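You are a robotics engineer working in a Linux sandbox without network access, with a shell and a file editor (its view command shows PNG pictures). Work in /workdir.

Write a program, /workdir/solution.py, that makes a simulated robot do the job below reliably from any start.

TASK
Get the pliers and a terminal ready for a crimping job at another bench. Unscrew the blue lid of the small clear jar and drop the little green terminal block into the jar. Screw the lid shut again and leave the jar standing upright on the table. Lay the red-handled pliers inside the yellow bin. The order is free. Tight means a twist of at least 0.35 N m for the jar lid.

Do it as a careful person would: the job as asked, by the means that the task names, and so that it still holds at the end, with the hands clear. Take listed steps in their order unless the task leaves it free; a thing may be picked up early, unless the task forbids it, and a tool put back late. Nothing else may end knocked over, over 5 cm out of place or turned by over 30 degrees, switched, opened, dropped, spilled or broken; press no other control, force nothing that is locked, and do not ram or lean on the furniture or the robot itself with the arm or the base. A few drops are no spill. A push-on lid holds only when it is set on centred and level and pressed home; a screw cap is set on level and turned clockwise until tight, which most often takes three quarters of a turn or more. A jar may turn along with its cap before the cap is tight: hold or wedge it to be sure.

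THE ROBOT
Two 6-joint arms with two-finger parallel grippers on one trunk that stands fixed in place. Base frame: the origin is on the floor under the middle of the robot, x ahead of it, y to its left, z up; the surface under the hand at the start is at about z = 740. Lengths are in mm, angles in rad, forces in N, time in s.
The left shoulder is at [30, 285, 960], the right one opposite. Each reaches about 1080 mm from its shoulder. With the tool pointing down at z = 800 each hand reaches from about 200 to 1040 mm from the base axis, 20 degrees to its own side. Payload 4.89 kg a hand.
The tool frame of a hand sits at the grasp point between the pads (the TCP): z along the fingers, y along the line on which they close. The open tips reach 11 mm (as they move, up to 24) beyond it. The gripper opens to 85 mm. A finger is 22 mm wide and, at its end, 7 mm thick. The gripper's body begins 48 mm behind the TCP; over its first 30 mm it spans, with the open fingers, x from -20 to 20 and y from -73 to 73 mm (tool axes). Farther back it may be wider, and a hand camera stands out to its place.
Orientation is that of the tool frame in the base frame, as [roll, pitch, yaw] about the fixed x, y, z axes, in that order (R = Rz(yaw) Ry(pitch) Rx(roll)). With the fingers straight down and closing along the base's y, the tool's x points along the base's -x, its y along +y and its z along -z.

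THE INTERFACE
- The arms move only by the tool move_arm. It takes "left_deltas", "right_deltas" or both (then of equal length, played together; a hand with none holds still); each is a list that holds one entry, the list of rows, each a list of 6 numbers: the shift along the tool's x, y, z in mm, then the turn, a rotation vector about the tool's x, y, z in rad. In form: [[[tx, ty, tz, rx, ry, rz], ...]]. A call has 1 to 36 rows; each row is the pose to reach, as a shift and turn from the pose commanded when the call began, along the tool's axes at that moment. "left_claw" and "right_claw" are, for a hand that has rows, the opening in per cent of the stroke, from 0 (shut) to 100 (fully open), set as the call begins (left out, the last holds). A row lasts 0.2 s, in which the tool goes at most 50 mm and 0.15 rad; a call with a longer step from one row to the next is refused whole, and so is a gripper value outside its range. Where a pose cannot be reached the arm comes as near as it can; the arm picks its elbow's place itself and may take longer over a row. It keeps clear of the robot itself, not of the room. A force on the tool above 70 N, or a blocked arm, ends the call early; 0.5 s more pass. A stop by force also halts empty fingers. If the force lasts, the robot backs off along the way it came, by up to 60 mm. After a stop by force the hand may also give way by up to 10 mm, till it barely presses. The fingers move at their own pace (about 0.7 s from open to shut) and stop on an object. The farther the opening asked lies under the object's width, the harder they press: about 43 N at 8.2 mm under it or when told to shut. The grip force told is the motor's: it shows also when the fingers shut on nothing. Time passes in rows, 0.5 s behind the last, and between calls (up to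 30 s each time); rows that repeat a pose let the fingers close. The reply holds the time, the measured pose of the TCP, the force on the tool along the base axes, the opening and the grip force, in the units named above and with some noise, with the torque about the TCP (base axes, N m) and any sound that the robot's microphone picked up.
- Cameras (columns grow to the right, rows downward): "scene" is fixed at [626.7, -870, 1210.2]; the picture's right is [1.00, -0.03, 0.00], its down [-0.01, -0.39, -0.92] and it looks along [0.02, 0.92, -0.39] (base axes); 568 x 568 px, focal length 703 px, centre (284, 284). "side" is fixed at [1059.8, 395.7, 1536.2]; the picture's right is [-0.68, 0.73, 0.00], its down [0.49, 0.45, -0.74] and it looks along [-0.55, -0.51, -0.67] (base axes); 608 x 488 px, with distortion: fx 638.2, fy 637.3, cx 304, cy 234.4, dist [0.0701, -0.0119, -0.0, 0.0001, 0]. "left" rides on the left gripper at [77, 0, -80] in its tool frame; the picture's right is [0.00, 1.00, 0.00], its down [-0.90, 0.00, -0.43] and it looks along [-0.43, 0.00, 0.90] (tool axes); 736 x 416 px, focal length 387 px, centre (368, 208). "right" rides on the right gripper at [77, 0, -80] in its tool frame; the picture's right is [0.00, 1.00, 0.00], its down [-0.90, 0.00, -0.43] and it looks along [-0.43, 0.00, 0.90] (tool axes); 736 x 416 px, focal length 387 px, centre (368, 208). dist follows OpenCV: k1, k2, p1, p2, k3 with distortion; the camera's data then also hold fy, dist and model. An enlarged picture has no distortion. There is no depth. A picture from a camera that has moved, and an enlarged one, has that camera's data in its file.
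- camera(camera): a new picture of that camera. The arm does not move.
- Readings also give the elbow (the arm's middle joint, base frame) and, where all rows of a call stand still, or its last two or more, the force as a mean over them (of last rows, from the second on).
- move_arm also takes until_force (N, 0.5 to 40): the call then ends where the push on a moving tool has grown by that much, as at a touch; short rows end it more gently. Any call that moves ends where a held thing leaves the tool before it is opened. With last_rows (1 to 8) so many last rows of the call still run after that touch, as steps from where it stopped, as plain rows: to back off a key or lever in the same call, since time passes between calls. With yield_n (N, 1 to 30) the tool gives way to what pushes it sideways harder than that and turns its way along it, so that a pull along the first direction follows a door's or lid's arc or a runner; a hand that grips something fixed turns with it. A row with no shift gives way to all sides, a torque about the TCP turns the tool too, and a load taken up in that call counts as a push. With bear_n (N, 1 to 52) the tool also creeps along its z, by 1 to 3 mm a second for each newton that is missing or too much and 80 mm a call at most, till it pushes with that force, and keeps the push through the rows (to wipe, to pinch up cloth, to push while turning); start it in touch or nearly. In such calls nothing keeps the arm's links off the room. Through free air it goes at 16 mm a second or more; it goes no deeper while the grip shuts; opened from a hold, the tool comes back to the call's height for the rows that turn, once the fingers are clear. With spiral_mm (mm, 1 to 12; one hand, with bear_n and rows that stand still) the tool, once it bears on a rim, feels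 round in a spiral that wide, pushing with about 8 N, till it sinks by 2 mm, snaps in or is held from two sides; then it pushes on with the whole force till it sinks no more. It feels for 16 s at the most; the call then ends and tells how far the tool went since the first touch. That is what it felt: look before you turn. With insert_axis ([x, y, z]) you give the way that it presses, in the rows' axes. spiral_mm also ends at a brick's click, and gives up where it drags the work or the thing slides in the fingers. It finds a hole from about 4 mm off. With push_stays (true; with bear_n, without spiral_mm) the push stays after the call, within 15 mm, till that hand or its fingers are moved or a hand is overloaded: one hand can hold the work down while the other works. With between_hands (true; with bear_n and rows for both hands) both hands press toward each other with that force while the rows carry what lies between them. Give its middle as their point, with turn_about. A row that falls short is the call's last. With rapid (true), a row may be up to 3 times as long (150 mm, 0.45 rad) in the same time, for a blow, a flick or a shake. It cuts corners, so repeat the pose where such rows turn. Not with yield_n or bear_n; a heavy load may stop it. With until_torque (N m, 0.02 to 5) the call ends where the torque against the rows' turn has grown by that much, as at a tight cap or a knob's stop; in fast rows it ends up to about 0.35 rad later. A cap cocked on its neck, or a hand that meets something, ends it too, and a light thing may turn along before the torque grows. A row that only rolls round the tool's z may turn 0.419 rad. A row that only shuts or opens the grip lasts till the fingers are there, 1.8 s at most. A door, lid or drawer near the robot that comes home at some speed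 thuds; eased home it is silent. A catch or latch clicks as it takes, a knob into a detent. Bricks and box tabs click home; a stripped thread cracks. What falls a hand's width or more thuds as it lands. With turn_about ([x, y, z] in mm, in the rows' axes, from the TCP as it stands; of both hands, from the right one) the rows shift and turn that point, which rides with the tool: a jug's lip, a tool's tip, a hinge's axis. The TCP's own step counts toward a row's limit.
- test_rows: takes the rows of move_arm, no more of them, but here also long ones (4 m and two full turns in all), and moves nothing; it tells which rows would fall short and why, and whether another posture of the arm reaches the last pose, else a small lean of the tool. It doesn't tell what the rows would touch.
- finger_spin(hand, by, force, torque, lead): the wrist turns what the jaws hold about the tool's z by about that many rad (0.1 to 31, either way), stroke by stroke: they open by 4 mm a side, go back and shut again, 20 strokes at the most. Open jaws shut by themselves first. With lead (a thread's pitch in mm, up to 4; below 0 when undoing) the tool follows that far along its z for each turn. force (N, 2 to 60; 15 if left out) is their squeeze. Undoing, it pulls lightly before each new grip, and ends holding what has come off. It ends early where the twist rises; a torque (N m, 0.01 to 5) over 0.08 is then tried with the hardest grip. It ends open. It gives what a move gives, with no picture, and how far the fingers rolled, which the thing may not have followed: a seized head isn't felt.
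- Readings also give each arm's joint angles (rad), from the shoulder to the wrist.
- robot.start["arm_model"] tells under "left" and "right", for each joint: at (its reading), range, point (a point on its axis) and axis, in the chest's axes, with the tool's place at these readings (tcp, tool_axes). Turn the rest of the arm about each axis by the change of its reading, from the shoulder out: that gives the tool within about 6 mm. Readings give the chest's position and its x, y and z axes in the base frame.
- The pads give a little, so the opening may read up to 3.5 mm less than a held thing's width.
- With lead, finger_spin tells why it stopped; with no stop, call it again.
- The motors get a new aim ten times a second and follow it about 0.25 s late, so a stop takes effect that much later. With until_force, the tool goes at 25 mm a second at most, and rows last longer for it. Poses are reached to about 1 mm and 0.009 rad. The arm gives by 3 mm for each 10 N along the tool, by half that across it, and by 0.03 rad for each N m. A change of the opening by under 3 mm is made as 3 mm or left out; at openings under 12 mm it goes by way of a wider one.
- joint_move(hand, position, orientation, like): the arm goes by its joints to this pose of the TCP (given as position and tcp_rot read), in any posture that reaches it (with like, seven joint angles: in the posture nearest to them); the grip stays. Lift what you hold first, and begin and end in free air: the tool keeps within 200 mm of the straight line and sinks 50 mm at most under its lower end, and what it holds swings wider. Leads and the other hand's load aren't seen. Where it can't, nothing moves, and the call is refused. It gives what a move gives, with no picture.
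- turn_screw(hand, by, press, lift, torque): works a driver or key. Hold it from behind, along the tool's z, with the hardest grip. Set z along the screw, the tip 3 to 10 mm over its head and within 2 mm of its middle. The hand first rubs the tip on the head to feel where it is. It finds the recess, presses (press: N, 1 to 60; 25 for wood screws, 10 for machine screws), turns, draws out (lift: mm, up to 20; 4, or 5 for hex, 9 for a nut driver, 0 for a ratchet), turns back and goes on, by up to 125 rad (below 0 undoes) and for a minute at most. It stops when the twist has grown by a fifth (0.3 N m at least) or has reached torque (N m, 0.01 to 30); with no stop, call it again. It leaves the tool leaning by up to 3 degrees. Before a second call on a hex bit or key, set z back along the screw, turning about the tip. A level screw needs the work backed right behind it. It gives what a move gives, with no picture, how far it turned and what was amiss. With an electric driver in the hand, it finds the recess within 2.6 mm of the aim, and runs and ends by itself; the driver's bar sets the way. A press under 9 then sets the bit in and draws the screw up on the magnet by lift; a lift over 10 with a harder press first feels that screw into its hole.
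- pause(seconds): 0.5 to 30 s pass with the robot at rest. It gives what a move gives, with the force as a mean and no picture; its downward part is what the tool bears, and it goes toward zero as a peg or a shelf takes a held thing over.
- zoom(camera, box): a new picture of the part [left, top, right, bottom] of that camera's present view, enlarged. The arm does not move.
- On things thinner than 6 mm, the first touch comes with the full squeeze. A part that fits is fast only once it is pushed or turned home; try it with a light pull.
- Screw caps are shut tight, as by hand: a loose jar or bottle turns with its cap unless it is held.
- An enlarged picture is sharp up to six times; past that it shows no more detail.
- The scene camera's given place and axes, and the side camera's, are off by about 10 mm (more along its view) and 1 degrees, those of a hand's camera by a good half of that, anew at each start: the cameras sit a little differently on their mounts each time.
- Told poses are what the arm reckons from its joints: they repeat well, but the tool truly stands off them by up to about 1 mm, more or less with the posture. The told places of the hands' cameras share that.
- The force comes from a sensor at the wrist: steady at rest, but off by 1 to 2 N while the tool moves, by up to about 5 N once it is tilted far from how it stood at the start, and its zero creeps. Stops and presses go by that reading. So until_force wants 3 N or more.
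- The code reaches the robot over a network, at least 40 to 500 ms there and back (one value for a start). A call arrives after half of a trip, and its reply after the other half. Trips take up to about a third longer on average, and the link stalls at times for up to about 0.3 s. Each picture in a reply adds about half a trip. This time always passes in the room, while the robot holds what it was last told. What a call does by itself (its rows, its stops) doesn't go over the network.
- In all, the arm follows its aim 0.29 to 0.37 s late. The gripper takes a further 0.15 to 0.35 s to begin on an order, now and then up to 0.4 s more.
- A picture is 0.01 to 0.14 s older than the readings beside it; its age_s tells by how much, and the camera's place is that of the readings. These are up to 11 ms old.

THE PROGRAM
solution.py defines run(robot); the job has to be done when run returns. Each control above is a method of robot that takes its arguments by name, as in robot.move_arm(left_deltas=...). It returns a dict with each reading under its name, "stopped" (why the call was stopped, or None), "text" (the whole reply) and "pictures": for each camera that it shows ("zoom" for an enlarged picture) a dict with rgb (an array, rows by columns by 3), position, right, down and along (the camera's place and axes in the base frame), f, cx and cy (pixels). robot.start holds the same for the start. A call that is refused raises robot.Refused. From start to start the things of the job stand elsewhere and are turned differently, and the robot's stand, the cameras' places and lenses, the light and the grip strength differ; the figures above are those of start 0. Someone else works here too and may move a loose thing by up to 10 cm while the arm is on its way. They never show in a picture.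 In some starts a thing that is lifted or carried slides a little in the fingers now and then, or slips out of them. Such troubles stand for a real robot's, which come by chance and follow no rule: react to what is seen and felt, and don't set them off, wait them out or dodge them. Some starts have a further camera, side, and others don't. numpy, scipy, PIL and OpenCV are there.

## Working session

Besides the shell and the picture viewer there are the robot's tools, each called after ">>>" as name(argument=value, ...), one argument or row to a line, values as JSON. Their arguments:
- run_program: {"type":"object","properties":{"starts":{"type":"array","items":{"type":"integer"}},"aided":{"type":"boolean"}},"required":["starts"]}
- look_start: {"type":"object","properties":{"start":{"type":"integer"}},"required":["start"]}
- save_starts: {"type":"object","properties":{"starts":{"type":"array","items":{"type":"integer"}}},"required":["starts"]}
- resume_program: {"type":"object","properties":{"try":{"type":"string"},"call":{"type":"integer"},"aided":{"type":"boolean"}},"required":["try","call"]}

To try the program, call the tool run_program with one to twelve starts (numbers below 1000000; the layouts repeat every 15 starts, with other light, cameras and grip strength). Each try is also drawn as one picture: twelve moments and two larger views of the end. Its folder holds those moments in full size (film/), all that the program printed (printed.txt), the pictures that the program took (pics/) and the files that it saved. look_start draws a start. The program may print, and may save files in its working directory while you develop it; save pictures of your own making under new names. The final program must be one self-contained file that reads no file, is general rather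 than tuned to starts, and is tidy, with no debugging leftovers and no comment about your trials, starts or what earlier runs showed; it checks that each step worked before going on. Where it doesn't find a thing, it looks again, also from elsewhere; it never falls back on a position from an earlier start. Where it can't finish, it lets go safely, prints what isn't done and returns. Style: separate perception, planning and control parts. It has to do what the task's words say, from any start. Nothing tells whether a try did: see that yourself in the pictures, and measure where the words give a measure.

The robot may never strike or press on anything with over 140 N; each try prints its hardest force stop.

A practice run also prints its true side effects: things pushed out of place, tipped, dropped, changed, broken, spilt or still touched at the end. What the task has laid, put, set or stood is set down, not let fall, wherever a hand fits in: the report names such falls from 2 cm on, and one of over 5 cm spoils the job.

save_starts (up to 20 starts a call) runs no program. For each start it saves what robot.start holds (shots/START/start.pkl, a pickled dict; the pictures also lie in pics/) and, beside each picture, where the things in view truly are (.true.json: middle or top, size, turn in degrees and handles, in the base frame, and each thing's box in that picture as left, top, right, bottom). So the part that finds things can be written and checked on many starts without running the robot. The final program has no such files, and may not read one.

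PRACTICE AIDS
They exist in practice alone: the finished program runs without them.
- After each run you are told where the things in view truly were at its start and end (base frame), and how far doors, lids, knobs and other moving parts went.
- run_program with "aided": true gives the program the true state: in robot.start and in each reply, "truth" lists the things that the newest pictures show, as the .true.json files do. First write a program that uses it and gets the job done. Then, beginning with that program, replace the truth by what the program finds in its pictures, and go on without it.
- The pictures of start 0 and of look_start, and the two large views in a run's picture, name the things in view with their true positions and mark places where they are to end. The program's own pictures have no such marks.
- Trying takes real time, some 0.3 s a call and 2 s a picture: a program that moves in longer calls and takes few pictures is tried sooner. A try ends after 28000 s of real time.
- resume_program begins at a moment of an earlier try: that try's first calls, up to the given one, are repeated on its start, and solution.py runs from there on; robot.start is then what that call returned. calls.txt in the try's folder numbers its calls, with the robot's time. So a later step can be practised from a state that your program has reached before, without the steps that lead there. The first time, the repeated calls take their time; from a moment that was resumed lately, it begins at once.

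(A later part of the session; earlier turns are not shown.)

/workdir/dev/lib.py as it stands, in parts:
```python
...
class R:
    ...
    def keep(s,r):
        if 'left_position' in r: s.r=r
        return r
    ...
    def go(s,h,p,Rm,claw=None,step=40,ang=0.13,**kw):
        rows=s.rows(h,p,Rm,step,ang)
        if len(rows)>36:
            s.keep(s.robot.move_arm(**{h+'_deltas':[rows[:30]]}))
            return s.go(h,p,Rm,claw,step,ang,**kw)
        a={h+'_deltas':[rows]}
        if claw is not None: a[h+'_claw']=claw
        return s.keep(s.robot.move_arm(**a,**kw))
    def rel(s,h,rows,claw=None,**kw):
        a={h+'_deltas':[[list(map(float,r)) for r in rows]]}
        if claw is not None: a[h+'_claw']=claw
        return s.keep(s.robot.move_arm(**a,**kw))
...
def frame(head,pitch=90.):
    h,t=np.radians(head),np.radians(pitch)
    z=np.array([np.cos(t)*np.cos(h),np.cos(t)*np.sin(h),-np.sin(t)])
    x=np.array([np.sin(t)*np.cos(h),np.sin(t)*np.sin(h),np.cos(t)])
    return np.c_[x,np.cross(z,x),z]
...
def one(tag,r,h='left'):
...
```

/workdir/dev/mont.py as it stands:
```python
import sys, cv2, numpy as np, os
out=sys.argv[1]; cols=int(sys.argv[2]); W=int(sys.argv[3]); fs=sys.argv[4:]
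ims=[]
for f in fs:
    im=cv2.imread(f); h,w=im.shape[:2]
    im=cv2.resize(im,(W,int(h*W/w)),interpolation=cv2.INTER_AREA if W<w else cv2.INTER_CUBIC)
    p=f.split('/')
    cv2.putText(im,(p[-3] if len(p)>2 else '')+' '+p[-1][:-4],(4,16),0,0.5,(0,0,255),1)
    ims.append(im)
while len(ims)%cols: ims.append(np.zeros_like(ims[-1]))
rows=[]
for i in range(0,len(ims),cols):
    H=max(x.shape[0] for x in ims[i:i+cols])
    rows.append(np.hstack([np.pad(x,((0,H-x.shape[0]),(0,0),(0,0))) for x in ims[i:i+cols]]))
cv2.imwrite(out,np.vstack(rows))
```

```bash
cd /workdir; sed -i "s/s+=f\" | oF=/s+=f\" | op={r[o+'_position']} oF=/" dev/lib.py; head -5 runs/004_start0/printed.txt
cat > solution.py <<'E'
import sys, os
sys.path.insert(0,'/workdir/dev')
import numpy as np, pickle
from lib import *
def run(robot):
    b=R(robot); b.keep(robot.pause(seconds=0.5))
    J=np.array([650,0,0.]); H=100; Z=np.array([0,0,1.])
    z=822
    for k in range(7):
        one('back',b.go('left',J+z*Z,frame(H-40),ang=0.2 if k else 0.1))
        one('shut',b.rel('left',[[0]*6]*3,claw=0))
        for i in range(2):
            one(' turn',b.rel('left',[[0,0,-0.07*j,0,0,-np.radians(8*j)] for j in (1,2,3,4,5,5,5)]))
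        robot.camera(camera='right')
        z+=0.7
        if k==6: break
        one('open',b.rel('left',[[0]*6],claw=88))
    one('up',b.rel('left',[[0,0,-3*i,0,0,0] for i in range(1,10)],until_force=6))
    robot.camera(camera='right'); robot.camera(camera='left')
    robot.zoom(camera='side',box=[170,200,410,400])
    one('up',b.go('left',J+900*Z,frame(H)))
    robot.camera(camera='right'); robot.camera(camera='left')
    robot.zoom(camera='side',box=[170,200,410,400])
E
```

```text
back t=32.7 p=[649.8, -0.1, 821.7] hd=59.9 F=[-0.1, -0.2, 0.0] T=[0.03, 0.0, -0.02] gap=85.3 gf=0.0 | oF=[-1.3, -1.0, 0.3] oTz=-0.15 | jar [650.0, 0.0, 775.0] y=-90.0 ti=0 | lid [650.0, 0.0, 807.0] y=-90.0 ti=0
shut t=35.7 p=[650.1, -0.2, 821.9] hd=59.9 F=[0.6, -0.4, 0.2] T=[0.01, 0.03, -0.01] gap=60.3 gf=42.7 | oF=[-1.7, -0.7, 0.6] oTz=-0.16 | jar [650.0, 0.0, 775.0] y=-90.0 ti=0 | lid [650.0, 0.0, 807.0] y=-90.0 ti=0
 turn t=38.5 p=[650.1, 0.3, 822.0] hd=68.9 F=[-2.2, 0.9, 0.7] T=[0.0, 0.04, -0.59] gap=60.3 gf=42.4 | oF=[1.2, -2.1, 0.3] oTz=0.46 | jar [650.0, 1.0, 775.0] y=-89.0 ti=0 | lid [650.0, 1.0, 807.0] y=-81.0 ti=0
 turn t=40.8 p=[649.9, 0.1, 822.1] hd=79.2 F=[0.5, 0.5, 0.1] T=[-0.05, 0.07, -0.32] gap=60.3 gf=42.4 | oF=[-1.2, -1.3, 0.7] oTz=0.2 | jar [650.0, 0.0, 775.0] y=-90.0 ti=0 | lid [650.0, 0.0, 807.0] y=-71.0 ti=0
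 turn t=43.0 p=[650.1, 0.0, 822.2] hd=89.7 F=[0.3, -0.7, 0.3] T=[0.02, -0.03, -0.06] gap=60.3 gf=42.0 | oF=[-1.9, -0.4, 0.9] oTz=-0.07 | jar [650.0, 0.0, 775.0] y=-90.0 ti=0 | lid [650.0, 0.0, 808.0] y=-60.0 ti=0
```

>>> resume_program(
  try="003_start0",
  call=27,
  aided=true,
)

```text
start 0: the program ran to its end; ended at 122 s after 50 calls; force stops 0; side effects: parts jar is still touched; parts jar/cap is still touched; picture: runs/005_start0/film.png
truly, at the start (base frame, mm): parts jar middle [650.0, 0.0, 775.0], turned -90.0 degrees; terminal block middle [755.0, -163.0, 745.0], turned 156.0 degrees; pliers middle [807.0, -266.0, 748.0], turned -94.0 degrees; parts bin middle [607.0, 185.0, 802.0], turned 95.0 degrees; jar lid middle [650.0, 0.0, 807.0], turned -90.0 degrees; claw finger middle [825.0, 146.0, 828.0], turned to 17.5 degrees (shut 0.0, open 35.0); stripboard middle [725.0, -245.0, 748.0], turned -84.0 degrees; claw boom middle [836.0, 238.0, 826.0], turned to -0.0 degrees (shut -25.0, open 50.0); claw wrist middle [839.0, 185.0, 815.0], turned to 0.0 degrees (shut -75.0, open 75.0); claw thumb middle [865.0, 146.0, 828.0], turned to 17.5 degrees (shut 0.0, open 35.0); claw turntable middle [841.0, 285.0, 815.0], turned to -0.0 degrees (shut -75.0, open 75.0)
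truly, at the end (base frame, mm): parts jar middle [650.0, 0.0, 775.0], turned -91.0 degrees; terminal block middle [755.0, -163.0, 745.0], turned 156.0 degrees; pliers middle [807.0, -266.0, 748.0], turned -94.0 degrees; parts bin middle [607.0, 185.0, 802.0], turned 95.0 degrees; jar lid middle [650.0, 0.0, 884.0], turned 69.0 degrees; claw finger middle [825.0, 146.0, 828.0], turned to 17.5 degrees (shut 0.0, open 35.0); stripboard middle [725.0, -245.0, 748.0], turned -84.0 degrees; test cube middle [900.0, 15.0, 748.0], turned -78.0 degrees; claw thumb middle [865.0, 146.0, 828.0], turned to 17.5 degrees (shut 0.0, open 35.0); small bolt middle [911.0, -65.0, 747.0], turned -82.0 degrees; small bolt middle [917.0, -43.0, 747.0], turned 70.0 degrees; claw wrist middle [839.0, 185.0, 815.0], turned to 0.0 degrees (shut -75.0, open 75.0); small bolt middle [931.0, -49.0, 747.0], turned 110.0 degrees; screw dish middle [930.0, -60.0, 753.0], turned -90.0 degrees; small bolt middle [943.0, -47.0, 747.0], turned -66.0 degrees; small bolt middle [939.0, -76.0, 747.0], turned 15.0 degrees
truly, parts that move: claw finger turns from 0 (shut) to 35 (open) degrees: 17.5 at the start, 17.5 to 17.5 on the way, 17.5 at the end; claw boom turns from -25 (shut) to 50 (open) degrees: -0 at the start, -0 to -0 on the way, -0 at the end; claw wrist turns from -75 (shut) to 75 (open) degrees: 0 at the start, 0 to 0 on the way, 0 at the end; claw thumb turns from 0 (shut) to 35 (open) degrees: 17.5 at the start, 17.5 to 17.5 on the way, 17.5 at the end; claw turntable turns from -75 (shut) to 75 (open) degrees: -0 at the start, -0 to -0 on the way, -0 at the end
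p=[651.3, -7.0, 779.1] oF=[-1.6, -0.6, 0.6] oTz=-0.18 | jar [650.0, 0.0, 775.0] y=-90.0 ti=0 | lid [650.0, 0.0, 810.0] y=-51.0 ti=0
shut t=95.5 p=[649.9, 0.0, 826.0] hd=60.3 F=[0.0, 0.1, 2.3] T=[-0.01, -0.05, -0.02] gap=61.1 gf=42.4 | op=[651.3, -7.0, 779.0] oF=[-1.3, -0.6, 0.5] oTz=-0.19 | jar [650.0, 0.0, 775.0] y=-90.0 ti=0 | lid [650.0, 0.0, 810.0] y=-51.0 ti=0
 turn t=98.0 p=[649.8, -0.1, 826.1] hd=100.2 F=[0.0, 0.3, -0.2] T=[-0.04, -0.01, 0.0] gap=61.1 gf=42.7 | op=[651.3, -6.9, 779.1] oF=[-1.5, -0.6, 0.7] oTz=-0.15 | jar [650.0, 0.0, 775.0] y=-90.0 ti=0 | lid [650.0, 0.0, 810.0] y=-11.0 ti=0
 turn t=100.4 p=[649.8, -0.1, 826.1] hd=140.4 F=[0.0, 0.2, -0.3] T=[-0.03, 0.0, -0.02] gap=61.1 gf=42.7 | op=[651.3, -7.0, 779.1] oF=[-1.4, -0.9, 0.9] oTz=-0.16 | jar [650.0, 0.0, 775.0] y=-90.0 ti=0 | lid [650.0, 0.0, 810.0] y=29.0 ti=0
open t=102.8 p=[649.8, -0.1, 826.1] hd=140.3 F=[0.2, 0.3, -0.2] T=[-0.05, 0.03, -0.02] gap=74.9 gf=0.0 | op=[651.3, -7.0, 779.1] oF=[-1.6, -0.5, 0.7] oTz=-0.19 | jar [650.0, 0.0, 775.0] y=-90.0 ti=0 | lid [650.0, 0.0, 810.0] y=29.0 ti=0
back t=105.5 p=[650.5, -0.2, 826.1] hd=60.0 F=[0.0, 0.2, -0.4] T=[-0.03, 0.02, -0.01] gap=74.9 gf=0.0 | op=[651.3, -7.0, 779.1] oF=[-1.7, -0.8, 0.8] oTz=-0.19 | jar [650.0, 0.0, 775.0] y=-90.0 ti=0 | lid [650.0, 0.0, 810.0] y=29.0 ti=0
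shut t=107.7 p=[650.5, -0.1, 826.2] hd=60.0 F=[0.2, 0.2, -0.2] T=[-0.04, 0.03, -0.02] gap=60.8 gf=43.0 | op=[651.3, -7.0, 779.1] oF=[-1.7, -0.4, 0.9] oTz=-0.18 | jar [650.0, 0.0, 775.0] y=-90.0 ti=0 | lid [650.0, 0.0, 811.0] y=29.0 ti=1
 turn t=110.2 p=[650.3, 0.1, 826.7] hd=100.0 F=[-0.1, 0.4, -0.4] T=[-0.05, -0.02, -0.02] gap=60.8 gf=42.8 | op=[651.3, -7.0, 779.1] oF=[-1.6, -0.8, 0.9] oTz=-0.21 | jar [650.0, 0.0, 775.0] y=-90.0 ti=0 | lid [650.0, 0.0, 811.0] y=69.0 ti=1
 turn t=112.6 p=[650.3, 0.2, 827.1] hd=140.0 F=[-0.1, 0.2, -0.1] T=[-0.03, 0.0, 0.0] gap=60.8 gf=42.0 | op=[651.3, -7.0, 779.1] oF=[-1.4, -0.8, 0.7] oTz=-0.18 | jar [650.0, 0.0, 775.0] y=-90.0 ti=0 | lid [650.0, 0.0, 811.0] y=109.0 ti=1
up t=116.0 p=[650.1, 0.3, 854.5] hd=139.9 F=[-0.1, 0.0, -0.8] T=[0.0, -0.02, -0.02] gap=60.8 gf=42.4 | op=[651.3, -7.0, 779.1] oF=[-1.7, -0.4, 0.7] oTz=-0.18 | jar [650.0, 0.0, 775.0] y=-90.0 ti=0 | lid [650.0, 0.0, 839.0] y=109.0 ti=1
up t=119.9 p=[650.2, 0.1, 899.3] hd=100.1 F=[0.1, 0.4, -0.7] T=[-0.06, 0.01, 0.0] gap=60.8 gf=42.7 | op=[651.3, -7.0, 779.1] oF=[-1.9, -0.6, 1.0] oTz=-0.21 | jar [650.0, 0.0, 775.0] y=-90.0 ti=0 | lid [650.0, 0.0, 884.0] y=69.0 ti=1
```

```bash
cd /workdir; cat runs/005_start0/printed.txt | sed 's/op=[^]]*]//; s/| jar.*| lid/lid/' | head -26; P=runs/005_start0/pics; python3 dev/mont.py dev/a.png 3 640 $(ls $P/*.png | tail -9)
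```

```text
back t=32.7 p=[650.3, 0.1, 821.8] hd=59.9 F=[0.0, 0.0, 0.0] T=[0.0, 0.0, -0.01] gap=85.3 gf=0.1 |  oF=[-1.4, -1.0, 0.5] oTz=-0.16 lid [650.0, 0.0, 807.0] y=-90.0 ti=0
shut t=35.0 p=[650.3, 0.2, 822.0] hd=60.0 F=[0.1, 0.0, 0.5] T=[0.01, 0.04, -0.01] gap=60.3 gf=42.3 |  oF=[-1.1, -1.0, 0.5] oTz=-0.16 lid [650.0, 0.0, 807.0] y=-90.0 ti=0
 turn t=37.4 p=[650.2, 0.2, 822.3] hd=99.6 F=[-0.5, -0.5, 0.2] T=[-0.02, -0.05, -0.05] gap=60.3 gf=42.4 |  oF=[-1.6, -0.4, 0.6] oTz=-0.13 lid [650.0, 0.0, 808.0] y=-51.0 ti=0
 turn t=39.9 p=[650.2, 0.0, 822.8] hd=139.7 F=[0.3, 0.1, 0.0] T=[-0.09, 0.05, -0.07] gap=60.3 gf=42.6 |  oF=[-1.4, -1.1, 0.5] oTz=-0.12 lid [650.0, 0.0, 808.0] y=-10.0 ti=0
open t=42.0 p=[650.2, -0.1, 822.8] hd=139.9 F=[0.0, 0.0, -0.3] T=[-0.01, 0.01, -0.01] gap=75.7 gf=0.1 |  oF=[-1.5, -1.0, 0.6] oTz=-0.17 lid [650.0, 0.0, 808.0] y=-10.0 ti=0
back t=44.5 p=[650.2, -0.1, 822.8] hd=60.1 F=[-0.1, 0.1, -0.3] T=[-0.01, -0.03, -0.01] gap=75.7 gf=0.1 |  oF=[-1.3, -0.8, 0.4] oTz=-0.13 lid [650.0, 0.0, 808.0] y=-10.0 ti=0
shut t=47.3 p=[650.2, 0.0, 823.3] hd=60.2 F=[0.2, -0.1, -0.2] T=[-0.01, -0.03, -0.02] gap=60.8 gf=42.0 |  oF=[-1.8, -0.6, 0.6] oTz=-0.17 lid [650.0, 0.0, 808.0] y=-10.0 ti=0
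 turn t=49.7 p=[650.1, 0.1, 823.7] hd=99.8 F=[0.2, -0.2, 0.0] T=[0.02, 0.03, -0.06] gap=60.8 gf=42.7 |  oF=[-1.8, -1.1, 0.4] oTz=-0.13 lid [650.0, 0.0, 809.0] y=29.0 ti=0
 turn t=52.1 p=[650.0, 0.1, 824.0] hd=139.8 F=[0.0, 0.4, 0.0] T=[-0.07, 0.0, -0.06] gap=60.8 gf=42.6 |  oF=[-1.7, -1.2, 0.7] oTz=-0.14 lid [650.0, 0.0, 809.0] y=69.0 ti=0
open t=54.4 p=[650.0, 0.3, 823.3] hd=139.8 F=[0.6, -0.1, 0.1] T=[0.0, 0.09, 0.0] gap=74.9 gf=0.1 |  oF=[-1.7, -0.7, 0.6] oTz=-0.19 lid [650.0, 0.0, 809.0] y=69.0 ti=0
back t=56.8 p=[650.2, 0.3, 823.3] hd=60.1 F=[-0.1, -0.2, -0.3] T=[0.03, -0.01, 0.01] gap=74.9 gf=0.0 |  oF=[-1.5, -0.9, 1.0] oTz=-0.14 lid [650.0, 0.0, 809.0] y=69.0 ti=0
shut t=58.9 p=[650.2, 0.3, 823.6] hd=60.2 F=[-0.3, -0.1, -0.1] T=[0.02, -0.02, 0.0] gap=61.1 gf=42.1 |  oF=[-1.3, -0.9, 0.4] oTz=-0.15 lid [650.0, 0.0, 809.0] y=69.0 ti=0
 turn t=61.3 p=[650.0, 0.0, 824.3] hd=100.2 F=[-0.6, 0.0, -0.1] T=[0.03, -0.12, -0.04] gap=61.1 gf=42.6 |  oF=[-1.5, -1.0, 0.6] oTz=-0.13 lid [650.0, 0.0, 809.0] y=109.0 ti=0
 turn t=63.8 p=[649.9, -0.1, 824.7] hd=140.0 F=[-0.3, 0.1, 0.1] T=[0.0, -0.04, -0.06] gap=61.1 gf=42.6 |  oF=[-1.2, -0.6, 0.4] oTz=-0.09 lid [650.0, 0.0, 810.0] y=149.0 ti=0
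open t=66.0 p=[650.0, 0.0, 824.6] hd=140.0 F=[0.2, 0.0, 0.1] T=[0.01, 0.02, 0.0] gap=74.9 gf=0.1 |  oF=[-1.4, -0.6, 0.7] oTz=-0.16 lid [650.0, 0.0, 810.0] y=149.0 ti=0
back t=68.4 p=[650.3, -0.1, 823.9] hd=60.3 F=[0.2, 0.2, -0.3] T=[-0.02, 0.02, -0.01] gap=74.9 gf=0.1 |  oF=[-1.5, -0.5, 0.8] oTz=-0.17 lid [650.0, 0.0, 810.0] y=149.0 ti=0
shut t=71.2 p=[650.2, 0.0, 824.0] hd=60.3 F=[0.2, 0.3, -0.2] T=[-0.02, 0.05, -0.01] gap=61.1 gf=42.9 |  oF=[-1.7, -0.5, 0.6] oTz=-0.19 lid [650.0, 0.0, 810.0] y=149.0 ti=0
 turn t=73.6 p=[650.2, 0.1, 824.4] hd=100.4 F=[-0.3, -0.2, 0.0] T=[0.03, -0.04, 0.0] gap=61.1 gf=42.9 |  oF=[-1.4, -0.6, 0.7] oTz=-0.17 lid [650.0, 0.0, 810.0] y=-171.0 ti=0
 turn t=76.1 p=[650.1, -0.4, 824.4] hd=140.3 F=[-0.2, 0.2, -0.3] T=[-0.03, -0.01, 0.0] gap=61.1 gf=42.1 |  oF=[-1.2, -0.8, 0.4] oTz=-0.15 lid [650.0, 0.0, 810.0] y=-131.0 ti=0
open t=78.3 p=[650.1, -0.4, 824.4] hd=140.3 F=[0.1, 0.0, -0.1] T=[0.0, 0.02, 0.01] gap=75.1 gf=0.0 |  oF=[-1.6, -0.6, 0.7] oTz=-0.17 lid [650.0, 0.0, 810.0] y=-131.0 ti=0
back t=80.9 p=[650.1, -0.3, 824.7] hd=59.8 F=[-0.2, -0.3, -0.5] T=[0.03, -0.02, -0.01] gap=75.1 gf=0.0 |  oF=[-1.4, -0.7, 0.5] oTz=-0.16 lid [650.0, 0.0, 810.0] y=-131.0 ti=0
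shut t=83.0 p=[650.2, -0.4, 824.8] hd=59.9 F=[0.0, -0.2, -0.3] T=[0.02, -0.01, -0.01] gap=61.1 gf=42.7 |  oF=[-1.6, -0.5, 0.6] oTz=-0.17 lid [650.0, 0.0, 810.0] y=-131.0 ti=0
 turn t=85.5 p=[649.9, 0.0, 825.5] hd=99.9 F=[-0.3, 0.1, -0.2] T=[-0.01, -0.05, -0.02] gap=61.1 gf=42.7 |  oF=[-1.7, -0.8, 1.0] oTz=-0.19 lid [650.0, 0.0, 811.0] y=-91.0 ti=0
 turn t=87.9 p=[649.9, 0.0, 826.0] hd=139.7 F=[-0.1, 0.0, -0.5] T=[-0.01, -0.01, -0.01] gap=61.1 gf=42.6 |  oF=[-1.6, -0.5, 0.9] oTz=-0.18 lid [650.0, 0.0, 811.0] y=-51.0 ti=0
open t=90.1 p=[649.9, 0.0, 826.0] hd=139.7 F=[0.0, -0.1, -0.3] T=[0.01, 0.01, -0.01] gap=75.1 gf=0.1 |  oF=[-1.5, -0.6, 0.8] oTz=-0.17 lid [650.0, 0.0, 810.0] y=-51.0 ti=0
back t=92.6 p=[649.9, 0.1, 825.9] hd=60.2 F=[0.0, 0.1, -0.4] T=[-0.01, -0.02, -0.01] gap=75.1 gf=0.0 |  oF=[-1.6, -0.6, 0.6] oTz=-0.18 lid [650.0, 0.0, 810.0] y=-51.0 ti=0
```

View /workdir/dev/a.png

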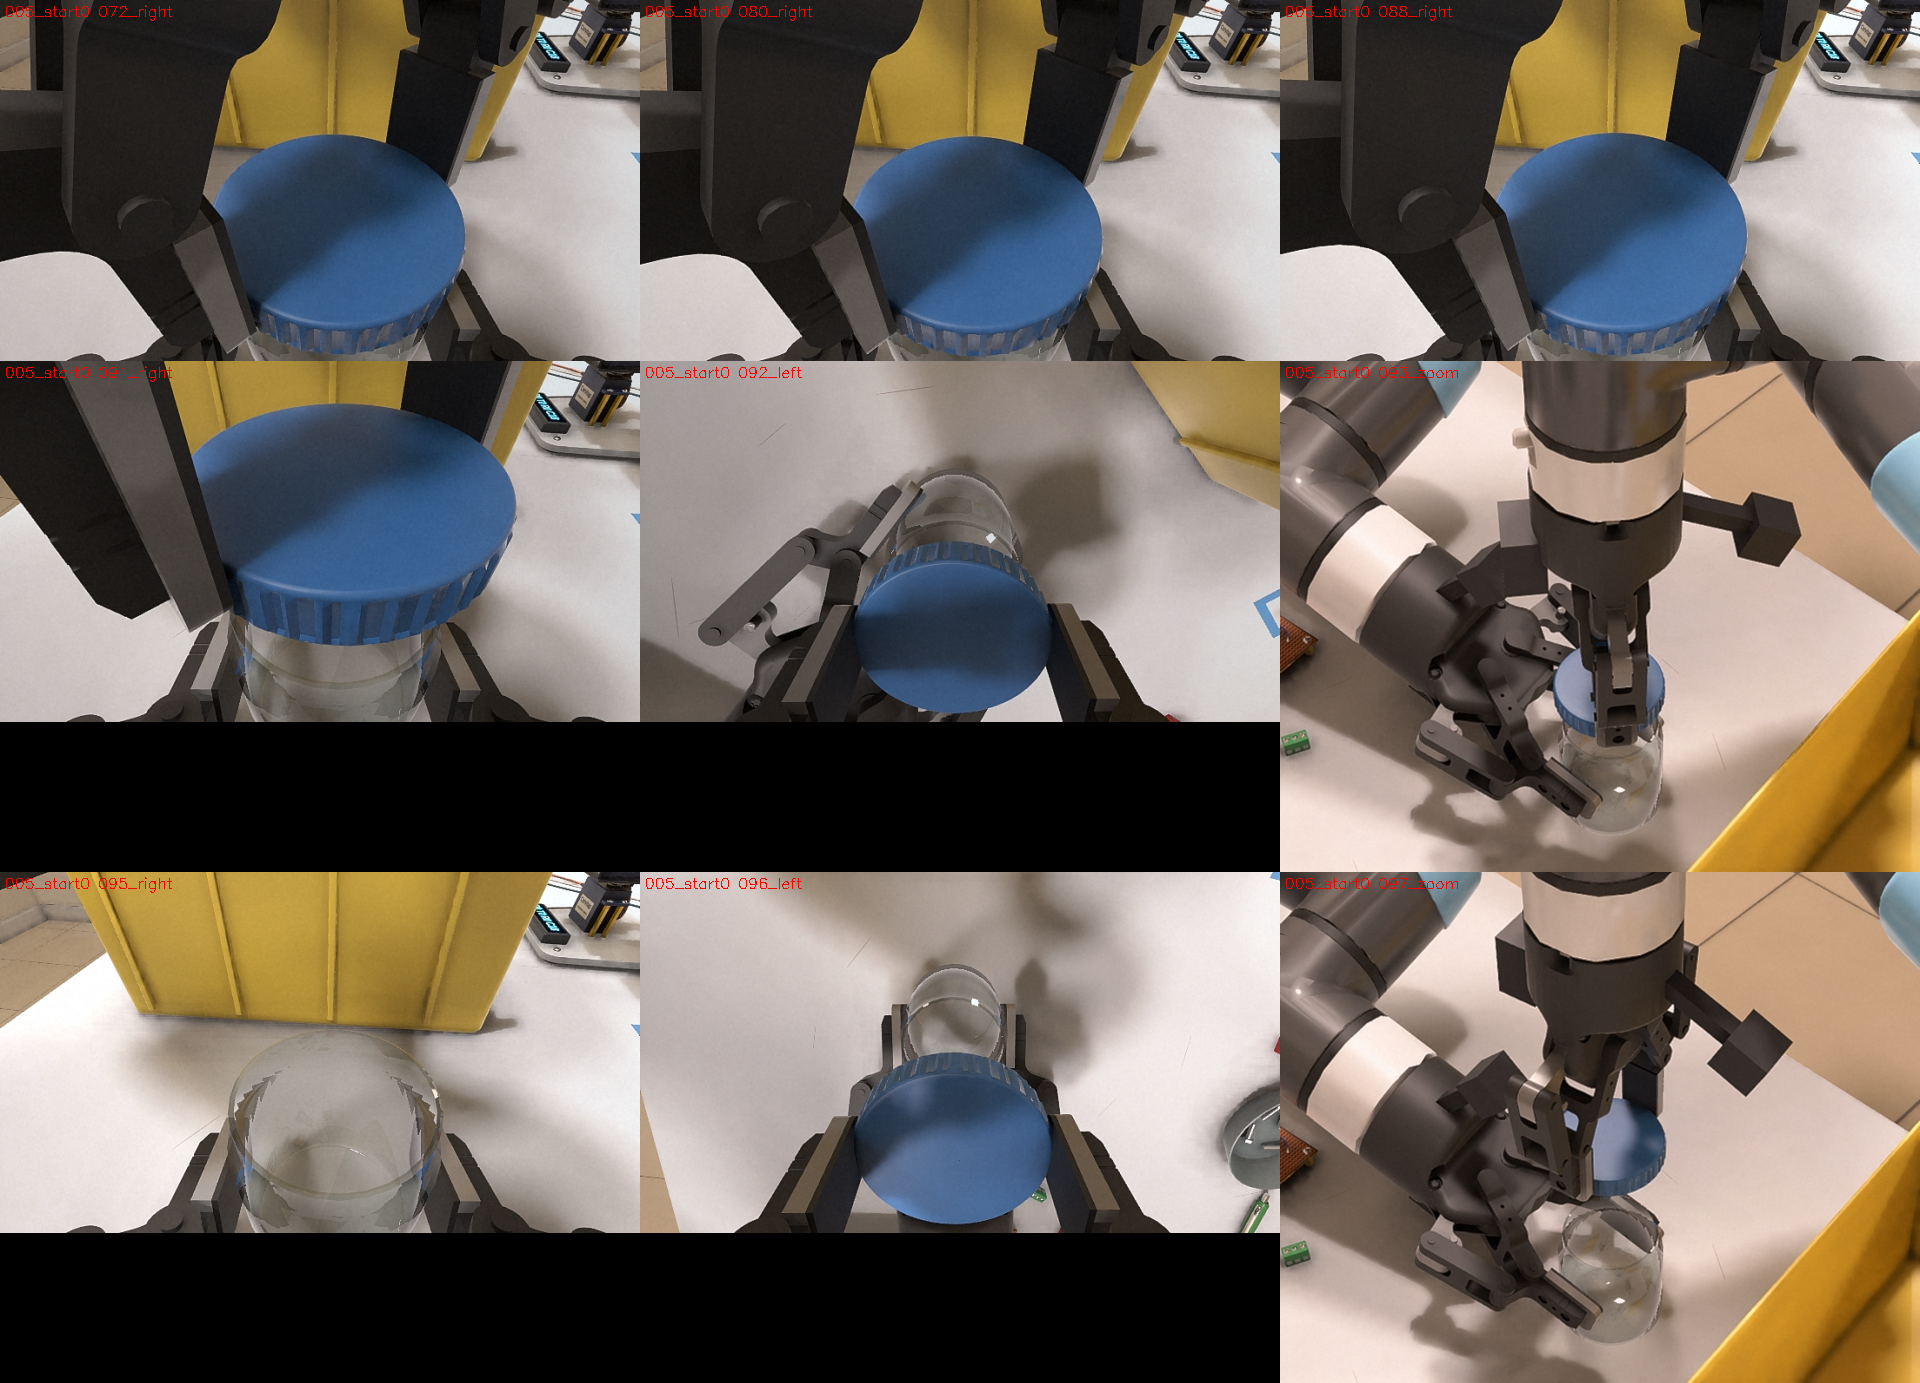

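```bash
cd /workdir; tail -3 runs/005_start0/calls.txt
cat > solution.py <<'E'
import sys, os
sys.path.insert(0,'/workdir/dev')
import numpy as np, pickle
from lib import *
def run(robot):
    b=R(robot); b.keep(robot.pause(seconds=0.5))
    J=np.array([650,0,0.]); H=100; Z=np.array([0,0,1.])
    one('over',b.go('left',J+842*Z,frame(H+40)))
    one('down',b.go('left',J+820*Z,frame(H+40),step=2,until_force=4))
    z=b.r['left_position'][2]
    done=False
    for k in range(7):
        for i in range(8):
            r=b.rel('left',[[0,0,0.025*j,0,0,np.radians(2.5*j)] for j in (1,2,3,4,4,4)]); one(' turn',r)
            if r['left_wrist_torque'][2]>0.7: done=True; break
        robot.camera(camera='right')
        one('open',b.rel('left',[[0]*6],claw=88))
        if done: break
        z-=0.8
        one('back',b.go('left',J+z*Z,frame(H+40),ang=0.2))
        one('shut',b.rel('left',[[0]*6]*3,claw=0))
    one('up',b.go('left',J+900*Z,frame(H)))
    robot.camera(camera='right'); robot.camera(camera='left')
E
```

```text
75 120.2 s camera
76 120.8 s camera
77 121.3 s zoom
```

>>> resume_program(
  try="005_start0",
  call=77,
  aided=true,
)

```text
start 0: the program ran to its end; ended at 219 s after 48 calls; force stops 0; side effects: parts jar is still touched; picture: runs/006_start0/film.png
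truly, at the start (base frame, mm): parts jar middle [650.0, 0.0, 775.0], turned -90.0 degrees; terminal block middle [755.0, -163.0, 745.0], turned 156.0 degrees; pliers middle [807.0, -266.0, 748.0], turned -94.0 degrees; parts bin middle [607.0, 185.0, 802.0], turned 95.0 degrees; jar lid middle [650.0, 0.0, 807.0], turned -90.0 degrees; claw finger middle [825.0, 146.0, 828.0], turned to 17.5 degrees (shut 0.0, open 35.0); stripboard middle [725.0, -245.0, 748.0], turned -84.0 degrees; claw boom middle [836.0, 238.0, 826.0], turned to -0.0 degrees (shut -25.0, open 50.0); claw wrist middle [839.0, 185.0, 815.0], turned to 0.0 degrees (shut -75.0, open 75.0); claw thumb middle [865.0, 146.0, 828.0], turned to 17.5 degrees (shut 0.0, open 35.0); claw turntable middle [841.0, 285.0, 815.0], turned to -0.0 degrees (shut -75.0, open 75.0)
truly, at the end (base frame, mm): parts jar middle [650.0, 2.0, 775.0], turned -95.0 degrees; terminal block middle [755.0, -163.0, 745.0], turned 156.0 degrees; pliers middle [807.0, -266.0, 748.0], turned -94.0 degrees; parts bin middle [607.0, 185.0, 802.0], turned 95.0 degrees; jar lid middle [650.0, 2.0, 807.0], turned -166.0 degrees; claw finger middle [825.0, 146.0, 828.0], turned to 17.5 degrees (shut 0.0, open 35.0); stripboard middle [725.0, -245.0, 748.0], turned -84.0 degrees; test cube middle [900.0, 15.0, 748.0], turned -78.0 degrees; claw thumb middle [865.0, 146.0, 828.0], turned to 17.5 degrees (shut 0.0, open 35.0); small bolt middle [911.0, -65.0, 747.0], turned -82.0 degrees; claw wrist middle [839.0, 185.0, 815.0], turned to 0.0 degrees (shut -75.0, open 75.0); small bolt middle [917.0, -43.0, 747.0], turned 70.0 degrees; small bolt middle [931.0, -49.0, 747.0], turned 110.0 degrees; screw dish middle [930.0, -60.0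, 753.0], turned -90.0 degrees; small bolt middle [943.0, -47.0, 747.0], turned -66.0 degrees; small bolt middle [939.0, -76.0, 747.0], turned 15.0 degrees
truly, parts that move: claw finger turns from 0 (shut) to 35 (open) degrees: 17.5 at the start, 17.5 to 17.5 on the way, 17.5 at the end; claw boom turns from -25 (shut) to 50 (open) degrees: -0 at the start, -0 to -0 on the way, -0 at the end; claw wrist turns from -75 (shut) to 75 (open) degrees: 0 at the start, 0 to 0 on the way, 0 at the end; claw thumb turns from 0 (shut) to 35 (open) degrees: 17.5 at the start, 17.5 to 17.5 on the way, 17.5 at the end; claw turntable turns from -75 (shut) to 75 (open) degrees: -0 at the start, -0 to -0 on the way, -0 at the end
7, -0.3, 0.5] oTz=-0.25 | jar [650.0, 0.0, 775.0] y=-91.0 ti=1 | lid [650.0, 0.0, 808.0] y=-120.0 ti=1
 turn t=197.1 p=[650.2, -0.1, 824.0] hd=60.2 F=[-0.6, -0.2, 0.2] T=[0.0, 0.05, 0.0] gap=61.1 gf=42.3 | op=[651.5, -6.9, 779.4] oF=[-0.4, -0.1, 0.5] oTz=-0.12 | jar [650.0, 0.0, 775.0] y=-91.0 ti=1 | lid [650.0, 0.0, 808.0] y=-130.0 ti=1
open t=199.3 p=[650.2, -0.0, 823.1] hd=59.7 F=[-0.1, 0.3, -0.1] T=[-0.05, -0.01, -0.01] gap=74.9 gf=0.1 | op=[651.4, -6.9, 779.3] oF=[-1.6, -0.7, 0.8] oTz=-0.18 | jar [650.0, 0.0, 775.0] y=-91.0 ti=1 | lid [650.0, 0.0, 808.0] y=-130.0 ti=1
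back t=201.9 p=[650.1, 0.1, 823.8] hd=140.1 F=[-0.3, 0.5, -0.4] T=[-0.08, -0.05, 0.0] gap=74.9 gf=0.0 | op=[651.4, -6.9, 779.3] oF=[-1.5, -0.7, 0.6] oTz=-0.15 | jar [650.0, 0.0, 775.0] y=-91.0 ti=1 | lid [650.0, 0.0, 808.0] y=-130.0 ti=1
shut t=204.7 p=[650.0, -0.0, 824.1] hd=140.1 F=[-0.3, 0.0, -0.4] T=[-0.07, -0.03, -0.02] gap=61.1 gf=42.8 | op=[651.4, -6.8, 779.3] oF=[-1.5, -0.5, 0.6] oTz=-0.15 | jar [650.0, 0.0, 775.0] y=-91.0 ti=1 | lid [650.0, 0.0, 808.0] y=-130.0 ti=1
 turn t=206.9 p=[650.1, -0.1, 824.0] hd=130.5 F=[0.5, -0.6, -0.2] T=[-0.05, 0.02, 0.2] gap=61.1 gf=42.8 | op=[651.5, -7.0, 779.3] oF=[-2.0, 0.0, 0.7] oTz=-0.38 | jar [650.0, 0.0, 775.0] y=-91.0 ti=1 | lid [650.0, 0.0, 808.0] y=-140.0 ti=1
 turn t=209.2 p=[650.3, -0.4, 824.0] hd=120.9 F=[0.1, -0.9, -0.4] T=[-0.03, -0.01, 0.43] gap=61.1 gf=43.2 | op=[651.6, -7.3, 779.4] oF=[-1.8, 0.5, 0.5] oTz=-0.59 | jar [651.0, 0.0, 775.0] y=-92.0 ti=1 | lid [650.0, -1.0, 808.0] y=-149.0 ti=0
 turn t=211.4 p=[650.5, -0.4, 824.0] hd=111.3 F=[-0.3, -1.8, 0.2] T=[-0.04, -0.05, 0.65] gap=61.1 gf=42.5 | op=[651.7, -7.4, 779.5] oF=[-1.6, 1.2, 0.8] oTz=-0.8 | jar [651.0, 0.0, 775.0] y=-92.0 ti=0 | lid [650.0, -1.0, 808.0] y=-159.0 ti=0
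 turn t=213.7 p=[650.3, 0.3, 824.1] hd=102.4 F=[-1.0, -0.4, 1.9] T=[-0.01, 0.05, 1.14] gap=61.1 gf=42.3 | op=[651.6, -8.4, 779.6] oF=[-0.9, 0.3, 0.3] oTz=-1.36 | jar [650.0, 0.0, 776.0] y=-97.0 ti=0 | lid [650.0, 0.0, 808.0] y=-168.0 ti=0
open t=215.9 p=[650.2, 0.5, 823.2] hd=100.4 F=[-0.5, 0.1, -0.1] T=[-0.02, -0.09, -0.02] gap=74.9 gf=0.0 | op=[651.4, -6.7, 779.4] oF=[-1.5, -1.0, 0.8] oTz=-0.18 | jar [650.0, 2.0, 775.0] y=-95.0 ti=0 | lid [650.0, 2.0, 808.0] y=-166.0 ti=0
up t=217.4 p=[649.6, -0.6, 900.4] hd=100.0 F=[-0.2, 0.6, -0.5] T=[-0.08, -0.02, -0.02] gap=74.9 gf=0.0 | op=[651.3, -6.7, 779.4] oF=[-1.4, -0.9, 0.6] oTz=-0.16 | jar [650.0, 2.0, 775.0] y=-95.0 ti=0 | lid [650.0, 2.0, 807.0] y=-166.0 ti=0
```

```bash
cd /workdir; cat runs/006_start0/printed.txt | sed 's/op=[^]]*]//; s/| jar.*| lid/lid/; s/gap=.*oF/oF/' | cut -c1-190 | head -42
```

```text
over t=125.2 p=[650.2, 0.2, 842.8] hd=139.7 F=[0.2, 0.3, 0.3] T=[-0.04, 0.03, 0.02] oF=[-1.6, -0.6, 0.6] oTz=-0.19 lid [651.0, 0.0, 827.0] y=109.0 ti=1
down t=128.2 p=[649.7, -0.4, 826.1] hd=139.9 F=[0.1, 0.2, 0.6] T=[-0.09, 0.03, 0.0] oF=[-1.5, -1.1, 1.2] oTz=-0.16 lid [650.0, 0.0, 811.0] y=109.0 ti=1
    EXTRA stopped in row 11 (left hand): the force on the tool changed by as much as was asked; the commanded pose now lies on the row's line, as far along as the tool got stopped in row 11 
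 turn t=130.5 p=[649.8, -0.4, 826.0] hd=130.4 F=[0.4, 0.4, -0.4] T=[-0.08, 0.03, 0.06] oF=[-1.7, -0.6, 0.7] oTz=-0.18 lid [650.0, 0.0, 810.0] y=99.0 ti=1
 turn t=132.7 p=[649.8, -0.3, 825.9] hd=120.4 F=[0.9, 0.0, -0.8] T=[-0.03, 0.08, 0.01] oF=[-2.6, -0.4, 1.3] oTz=-0.19 lid [650.0, 0.0, 810.0] y=89.0 ti=1
 turn t=135.0 p=[649.7, -0.3, 825.8] hd=110.2 F=[1.0, 0.2, 0.5] T=[-0.04, 0.37, 0.07] oF=[-2.4, -0.6, 0.7] oTz=-0.21 lid [650.0, 0.0, 810.0] y=79.0 ti=1
 turn t=137.2 p=[649.6, -0.2, 825.8] hd=100.1 F=[0.7, -0.1, -0.6] T=[-0.06, 0.11, 0.0] oF=[-1.8, 0.2, 1.8] oTz=-0.15 lid [650.0, 0.0, 810.0] y=69.0 ti=1
 turn t=139.5 p=[649.6, -0.2, 825.6] hd=90.0 F=[0.9, 0.0, 0.9] T=[0.0, 0.4, 0.06] oF=[-1.8, 0.0, 0.6] oTz=-0.17 lid [650.0, 0.0, 810.0] y=59.0 ti=1
 turn t=141.7 p=[649.7, -0.2, 825.6] hd=80.1 F=[1.4, -0.2, 0.3] T=[0.03, 0.39, 0.06] oF=[-2.4, 0.2, 1.1] oTz=-0.19 lid [650.0, 0.0, 810.0] y=49.0 ti=1
 turn t=144.0 p=[649.8, -0.2, 825.5] hd=70.1 F=[0.2, -0.5, 0.8] T=[0.04, 0.27, 0.03] oF=[-1.5, 0.1, 0.8] oTz=-0.18 lid [650.0, 0.0, 810.0] y=39.0 ti=1
 turn t=146.3 p=[649.9, -0.1, 825.4] hd=60.2 F=[1.4, -0.5, -0.1] T=[0.14, 0.26, 0.06] oF=[-2.8, 0.1, 1.2] oTz=-0.15 lid [650.0, 0.0, 810.0] y=29.0 ti=1
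open t=148.5 p=[649.9, -0.4, 825.3] hd=60.2 F=[-0.4, 0.5, -0.5] T=[-0.08, -0.06, -0.02] oF=[-1.4, -0.4, 0.3] oTz=-0.17 lid [650.0, 0.0, 810.0] y=29.0 ti=1
back t=151.1 p=[649.9, -0.3, 825.3] hd=139.9 F=[-0.3, 0.0, -0.4] T=[0.0, -0.04, 0.01] oF=[-1.4, -0.3, 0.4] oTz=-0.15 lid [650.0, 0.0, 810.0] y=29.0 ti=1
shut t=154.0 p=[649.9, -0.3, 825.5] hd=139.9 F=[-0.4, -0.2, -0.2] T=[0.02, -0.05, -0.01] oF=[-1.2, -0.3, 0.3] oTz=-0.13 lid [650.0, 0.0, 810.0] y=29.0 ti=1
 turn t=156.3 p=[650.0, -0.3, 825.4] hd=130.3 F=[0.1, -0.2, -0.6] T=[0.01, 0.01, 0.05] oF=[-1.6, -0.4, 0.2] oTz=-0.24 lid [650.0, 0.0, 810.0] y=20.0 ti=1
 turn t=158.5 p=[650.0, -0.3, 825.3] hd=120.3 F=[-0.1, 0.0, -0.1] T=[-0.02, -0.02, 0.05] oF=[-1.6, 0.0, 0.2] oTz=-0.22 lid [650.0, 0.0, 809.0] y=10.0 ti=1
 turn t=160.8 p=[650.0, -0.3, 825.2] hd=110.0 F=[0.9, -0.3, -0.3] T=[0.04, 0.08, 0.05] oF=[-2.2, -0.4, 0.4] oTz=-0.21 lid [650.0, 0.0, 809.0] y=0.0 ti=1
 turn t=163.0 p=[650.0, -0.3, 825.1] hd=100.0 F=[0.6, -0.1, -0.2] T=[-0.03, 0.05, 0.07] oF=[-2.4, -0.2, 0.3] oTz=-0.22 lid [650.0, 0.0, 809.0] y=-11.0 ti=1
 turn t=165.3 p=[649.8, -0.2, 825.1] hd=90.3 F=[0.5, -0.2, 0.1] T=[0.0, 0.1, 0.04] oF=[-1.7, -0.3, 0.4] oTz=-0.22 lid [650.0, 0.0, 809.0] y=-20.0 ti=1
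 turn t=167.5 p=[649.9, -0.2, 825.0] hd=80.1 F=[0.4, -0.1, -0.2] T=[0.02, 0.03, 0.07] oF=[-2.1, -0.3, 0.7] oTz=-0.23 lid [650.0, 0.0, 809.0] y=-30.0 ti=1
 turn t=169.8 p=[649.8, -0.1, 824.9] hd=69.9 F=[1.4, 0.1, -0.1] T=[0.02, 0.35, 0.05] oF=[-3.1, -0.3, 1.1] oTz=-0.18 lid [650.0, 0.0, 809.0] y=-41.0 ti=1
 turn t=172.0 p=[649.9, -0.1, 824.8] hd=60.0 F=[0.5, -0.3, -0.5] T=[-0.01, 0.01, -0.02] oF=[-2.0, 0.1, 1.2] oTz=-0.16 lid [650.0, 0.0, 809.0] y=-50.0 ti=1
open t=174.3 p=[649.7, -0.1, 824.8] hd=60.0 F=[0.2, 0.1, -0.4] T=[-0.02, 0.01, -0.01] oF=[-1.4, -0.7, 0.5] oTz=-0.16 lid [650.0, 0.0, 809.0] y=-50.0 ti=1
back t=176.7 p=[649.8, 0.0, 824.8] hd=139.9 F=[-0.2, 0.3, -0.4] T=[-0.05, -0.02, 0.0] oF=[-1.6, -1.0, 0.5] oTz=-0.19 lid [650.0, 0.0, 809.0] y=-51.0 ti=1
shut t=179.0 p=[649.8, 0.0, 824.9] hd=139.9 F=[-0.4, 0.3, 1.8] T=[-0.06, 0.0, 0.0] oF=[-1.1, -0.4, 0.7] oTz=-0.17 lid [650.0, 0.0, 809.0] y=-50.0 ti=1
 turn t=181.3 p=[649.8, 0.0, 824.8] hd=130.0 F=[-0.2, 0.2, 2.9] T=[-0.05, 0.02, 0.06] oF=[-1.2, -0.2, 0.7] oTz=-0.22 lid [650.0, 0.0, 809.0] y=-60.0 ti=1
 turn t=183.5 p=[649.9, 0.0, 824.7] hd=119.9 F=[-0.3, 0.2, 2.5] T=[-0.02, -0.01, 0.05] oF=[-1.5, -0.6, 0.5] oTz=-0.24 lid [650.0, 0.0, 808.0] y=-70.0 ti=0
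 turn t=185.8 p=[650.1, -0.0, 824.4] hd=109.8 F=[0.0, 0.0, 2.6] T=[-0.02, 0.01, 0.07] oF=[-1.4, -0.5, 0.5] oTz=-0.23 lid [650.0, 0.0, 808.0] y=-81.0 ti=0
 turn t=188.0 p=[650.1, -0.0, 824.3] hd=99.9 F=[0.1, 0.2, 2.6] T=[-0.06, 0.01, 0.05] oF=[-1.7, -0.4, 0.6] oTz=-0.24 lid [650.0, 0.0, 808.0] y=-90.0 ti=1
 turn t=190.3 p=[650.2, -0.0, 824.2] hd=90.0 F=[0.3, -0.2, 2.8] T=[0.02, 0.05, 0.05] oF=[-1.6, -0.4, 0.5] oTz=-0.22 lid [650.0, 0.0, 808.0] y=-100.0 ti=1
 turn t=192.6 p=[650.0, -0.0, 824.2] hd=80.0 F=[-0.2, 0.1, 1.9] T=[-0.05, 0.06, 0.02] oF=[-1.5, -0.3, 0.4] oTz=-0.2 lid [650.0, 0.0, 808.0] y=-110.0 ti=1
 turn t=194.8 p=[650.1, -0.0, 824.2] hd=70.0 F=[-1.3, -0.2, 0.7] T=[-0.03, 0.03, 0.0] oF=[-0.7, -0.3, 0.5] oTz=-0.25 lid [650.0, 0.0, 808.0] y=-120.0 ti=1
 turn t=197.1 p=[650.2, -0.1, 824.0] hd=60.2 F=[-0.6, -0.2, 0.2] T=[0.0, 0.05, 0.0] oF=[-0.4, -0.1, 0.5] oTz=-0.12 lid [650.0, 0.0, 808.0] y=-130.0 ti=1
open t=199.3 p=[650.2, -0.0, 823.1] hd=59.7 F=[-0.1, 0.3, -0.1] T=[-0.05, -0.01, -0.01] oF=[-1.6, -0.7, 0.8] oTz=-0.18 lid [650.0, 0.0, 808.0] y=-130.0 ti=1
back t=201.9 p=[650.1, 0.1, 823.8] hd=140.1 F=[-0.3, 0.5, -0.4] T=[-0.08, -0.05, 0.0] oF=[-1.5, -0.7, 0.6] oTz=-0.15 lid [650.0, 0.0, 808.0] y=-130.0 ti=1
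shut t=204.7 p=[650.0, -0.0, 824.1] hd=140.1 F=[-0.3, 0.0, -0.4] T=[-0.07, -0.03, -0.02] oF=[-1.5, -0.5, 0.6] oTz=-0.15 lid [650.0, 0.0, 808.0] y=-130.0 ti=1
 turn t=206.9 p=[650.1, -0.1, 824.0] hd=130.5 F=[0.5, -0.6, -0.2] T=[-0.05, 0.02, 0.2] oF=[-2.0, 0.0, 0.7] oTz=-0.38 lid [650.0, 0.0, 808.0] y=-140.0 ti=1
 turn t=209.2 p=[650.3, -0.4, 824.0] hd=120.9 F=[0.1, -0.9, -0.4] T=[-0.03, -0.01, 0.43] oF=[-1.8, 0.5, 0.5] oTz=-0.59 lid [650.0, -1.0, 808.0] y=-149.0 ti=0
 turn t=211.4 p=[650.5, -0.4, 824.0] hd=111.3 F=[-0.3, -1.8, 0.2] T=[-0.04, -0.05, 0.65] oF=[-1.6, 1.2, 0.8] oTz=-0.8 lid [650.0, -1.0, 808.0] y=-159.0 ti=0
 turn t=213.7 p=[650.3, 0.3, 824.1] hd=102.4 F=[-1.0, -0.4, 1.9] T=[-0.01, 0.05, 1.14] oF=[-0.9, 0.3, 0.3] oTz=-1.36 lid [650.0, 0.0, 808.0] y=-168.0 ti=0
open t=215.9 p=[650.2, 0.5, 823.2] hd=100.4 F=[-0.5, 0.1, -0.1] T=[-0.02, -0.09, -0.02] oF=[-1.5, -1.0, 0.8] oTz=-0.18 lid [650.0, 2.0, 808.0] y=-166.0 ti=0
up t=217.4 p=[649.6, -0.6, 900.4] hd=100.0 F=[-0.2, 0.6, -0.5] T=[-0.08, -0.02, -0.02] oF=[-1.4, -0.9, 0.6] oTz=-0.16 lid [650.0, 2.0, 807.0] y=-166.0 ti=0
```

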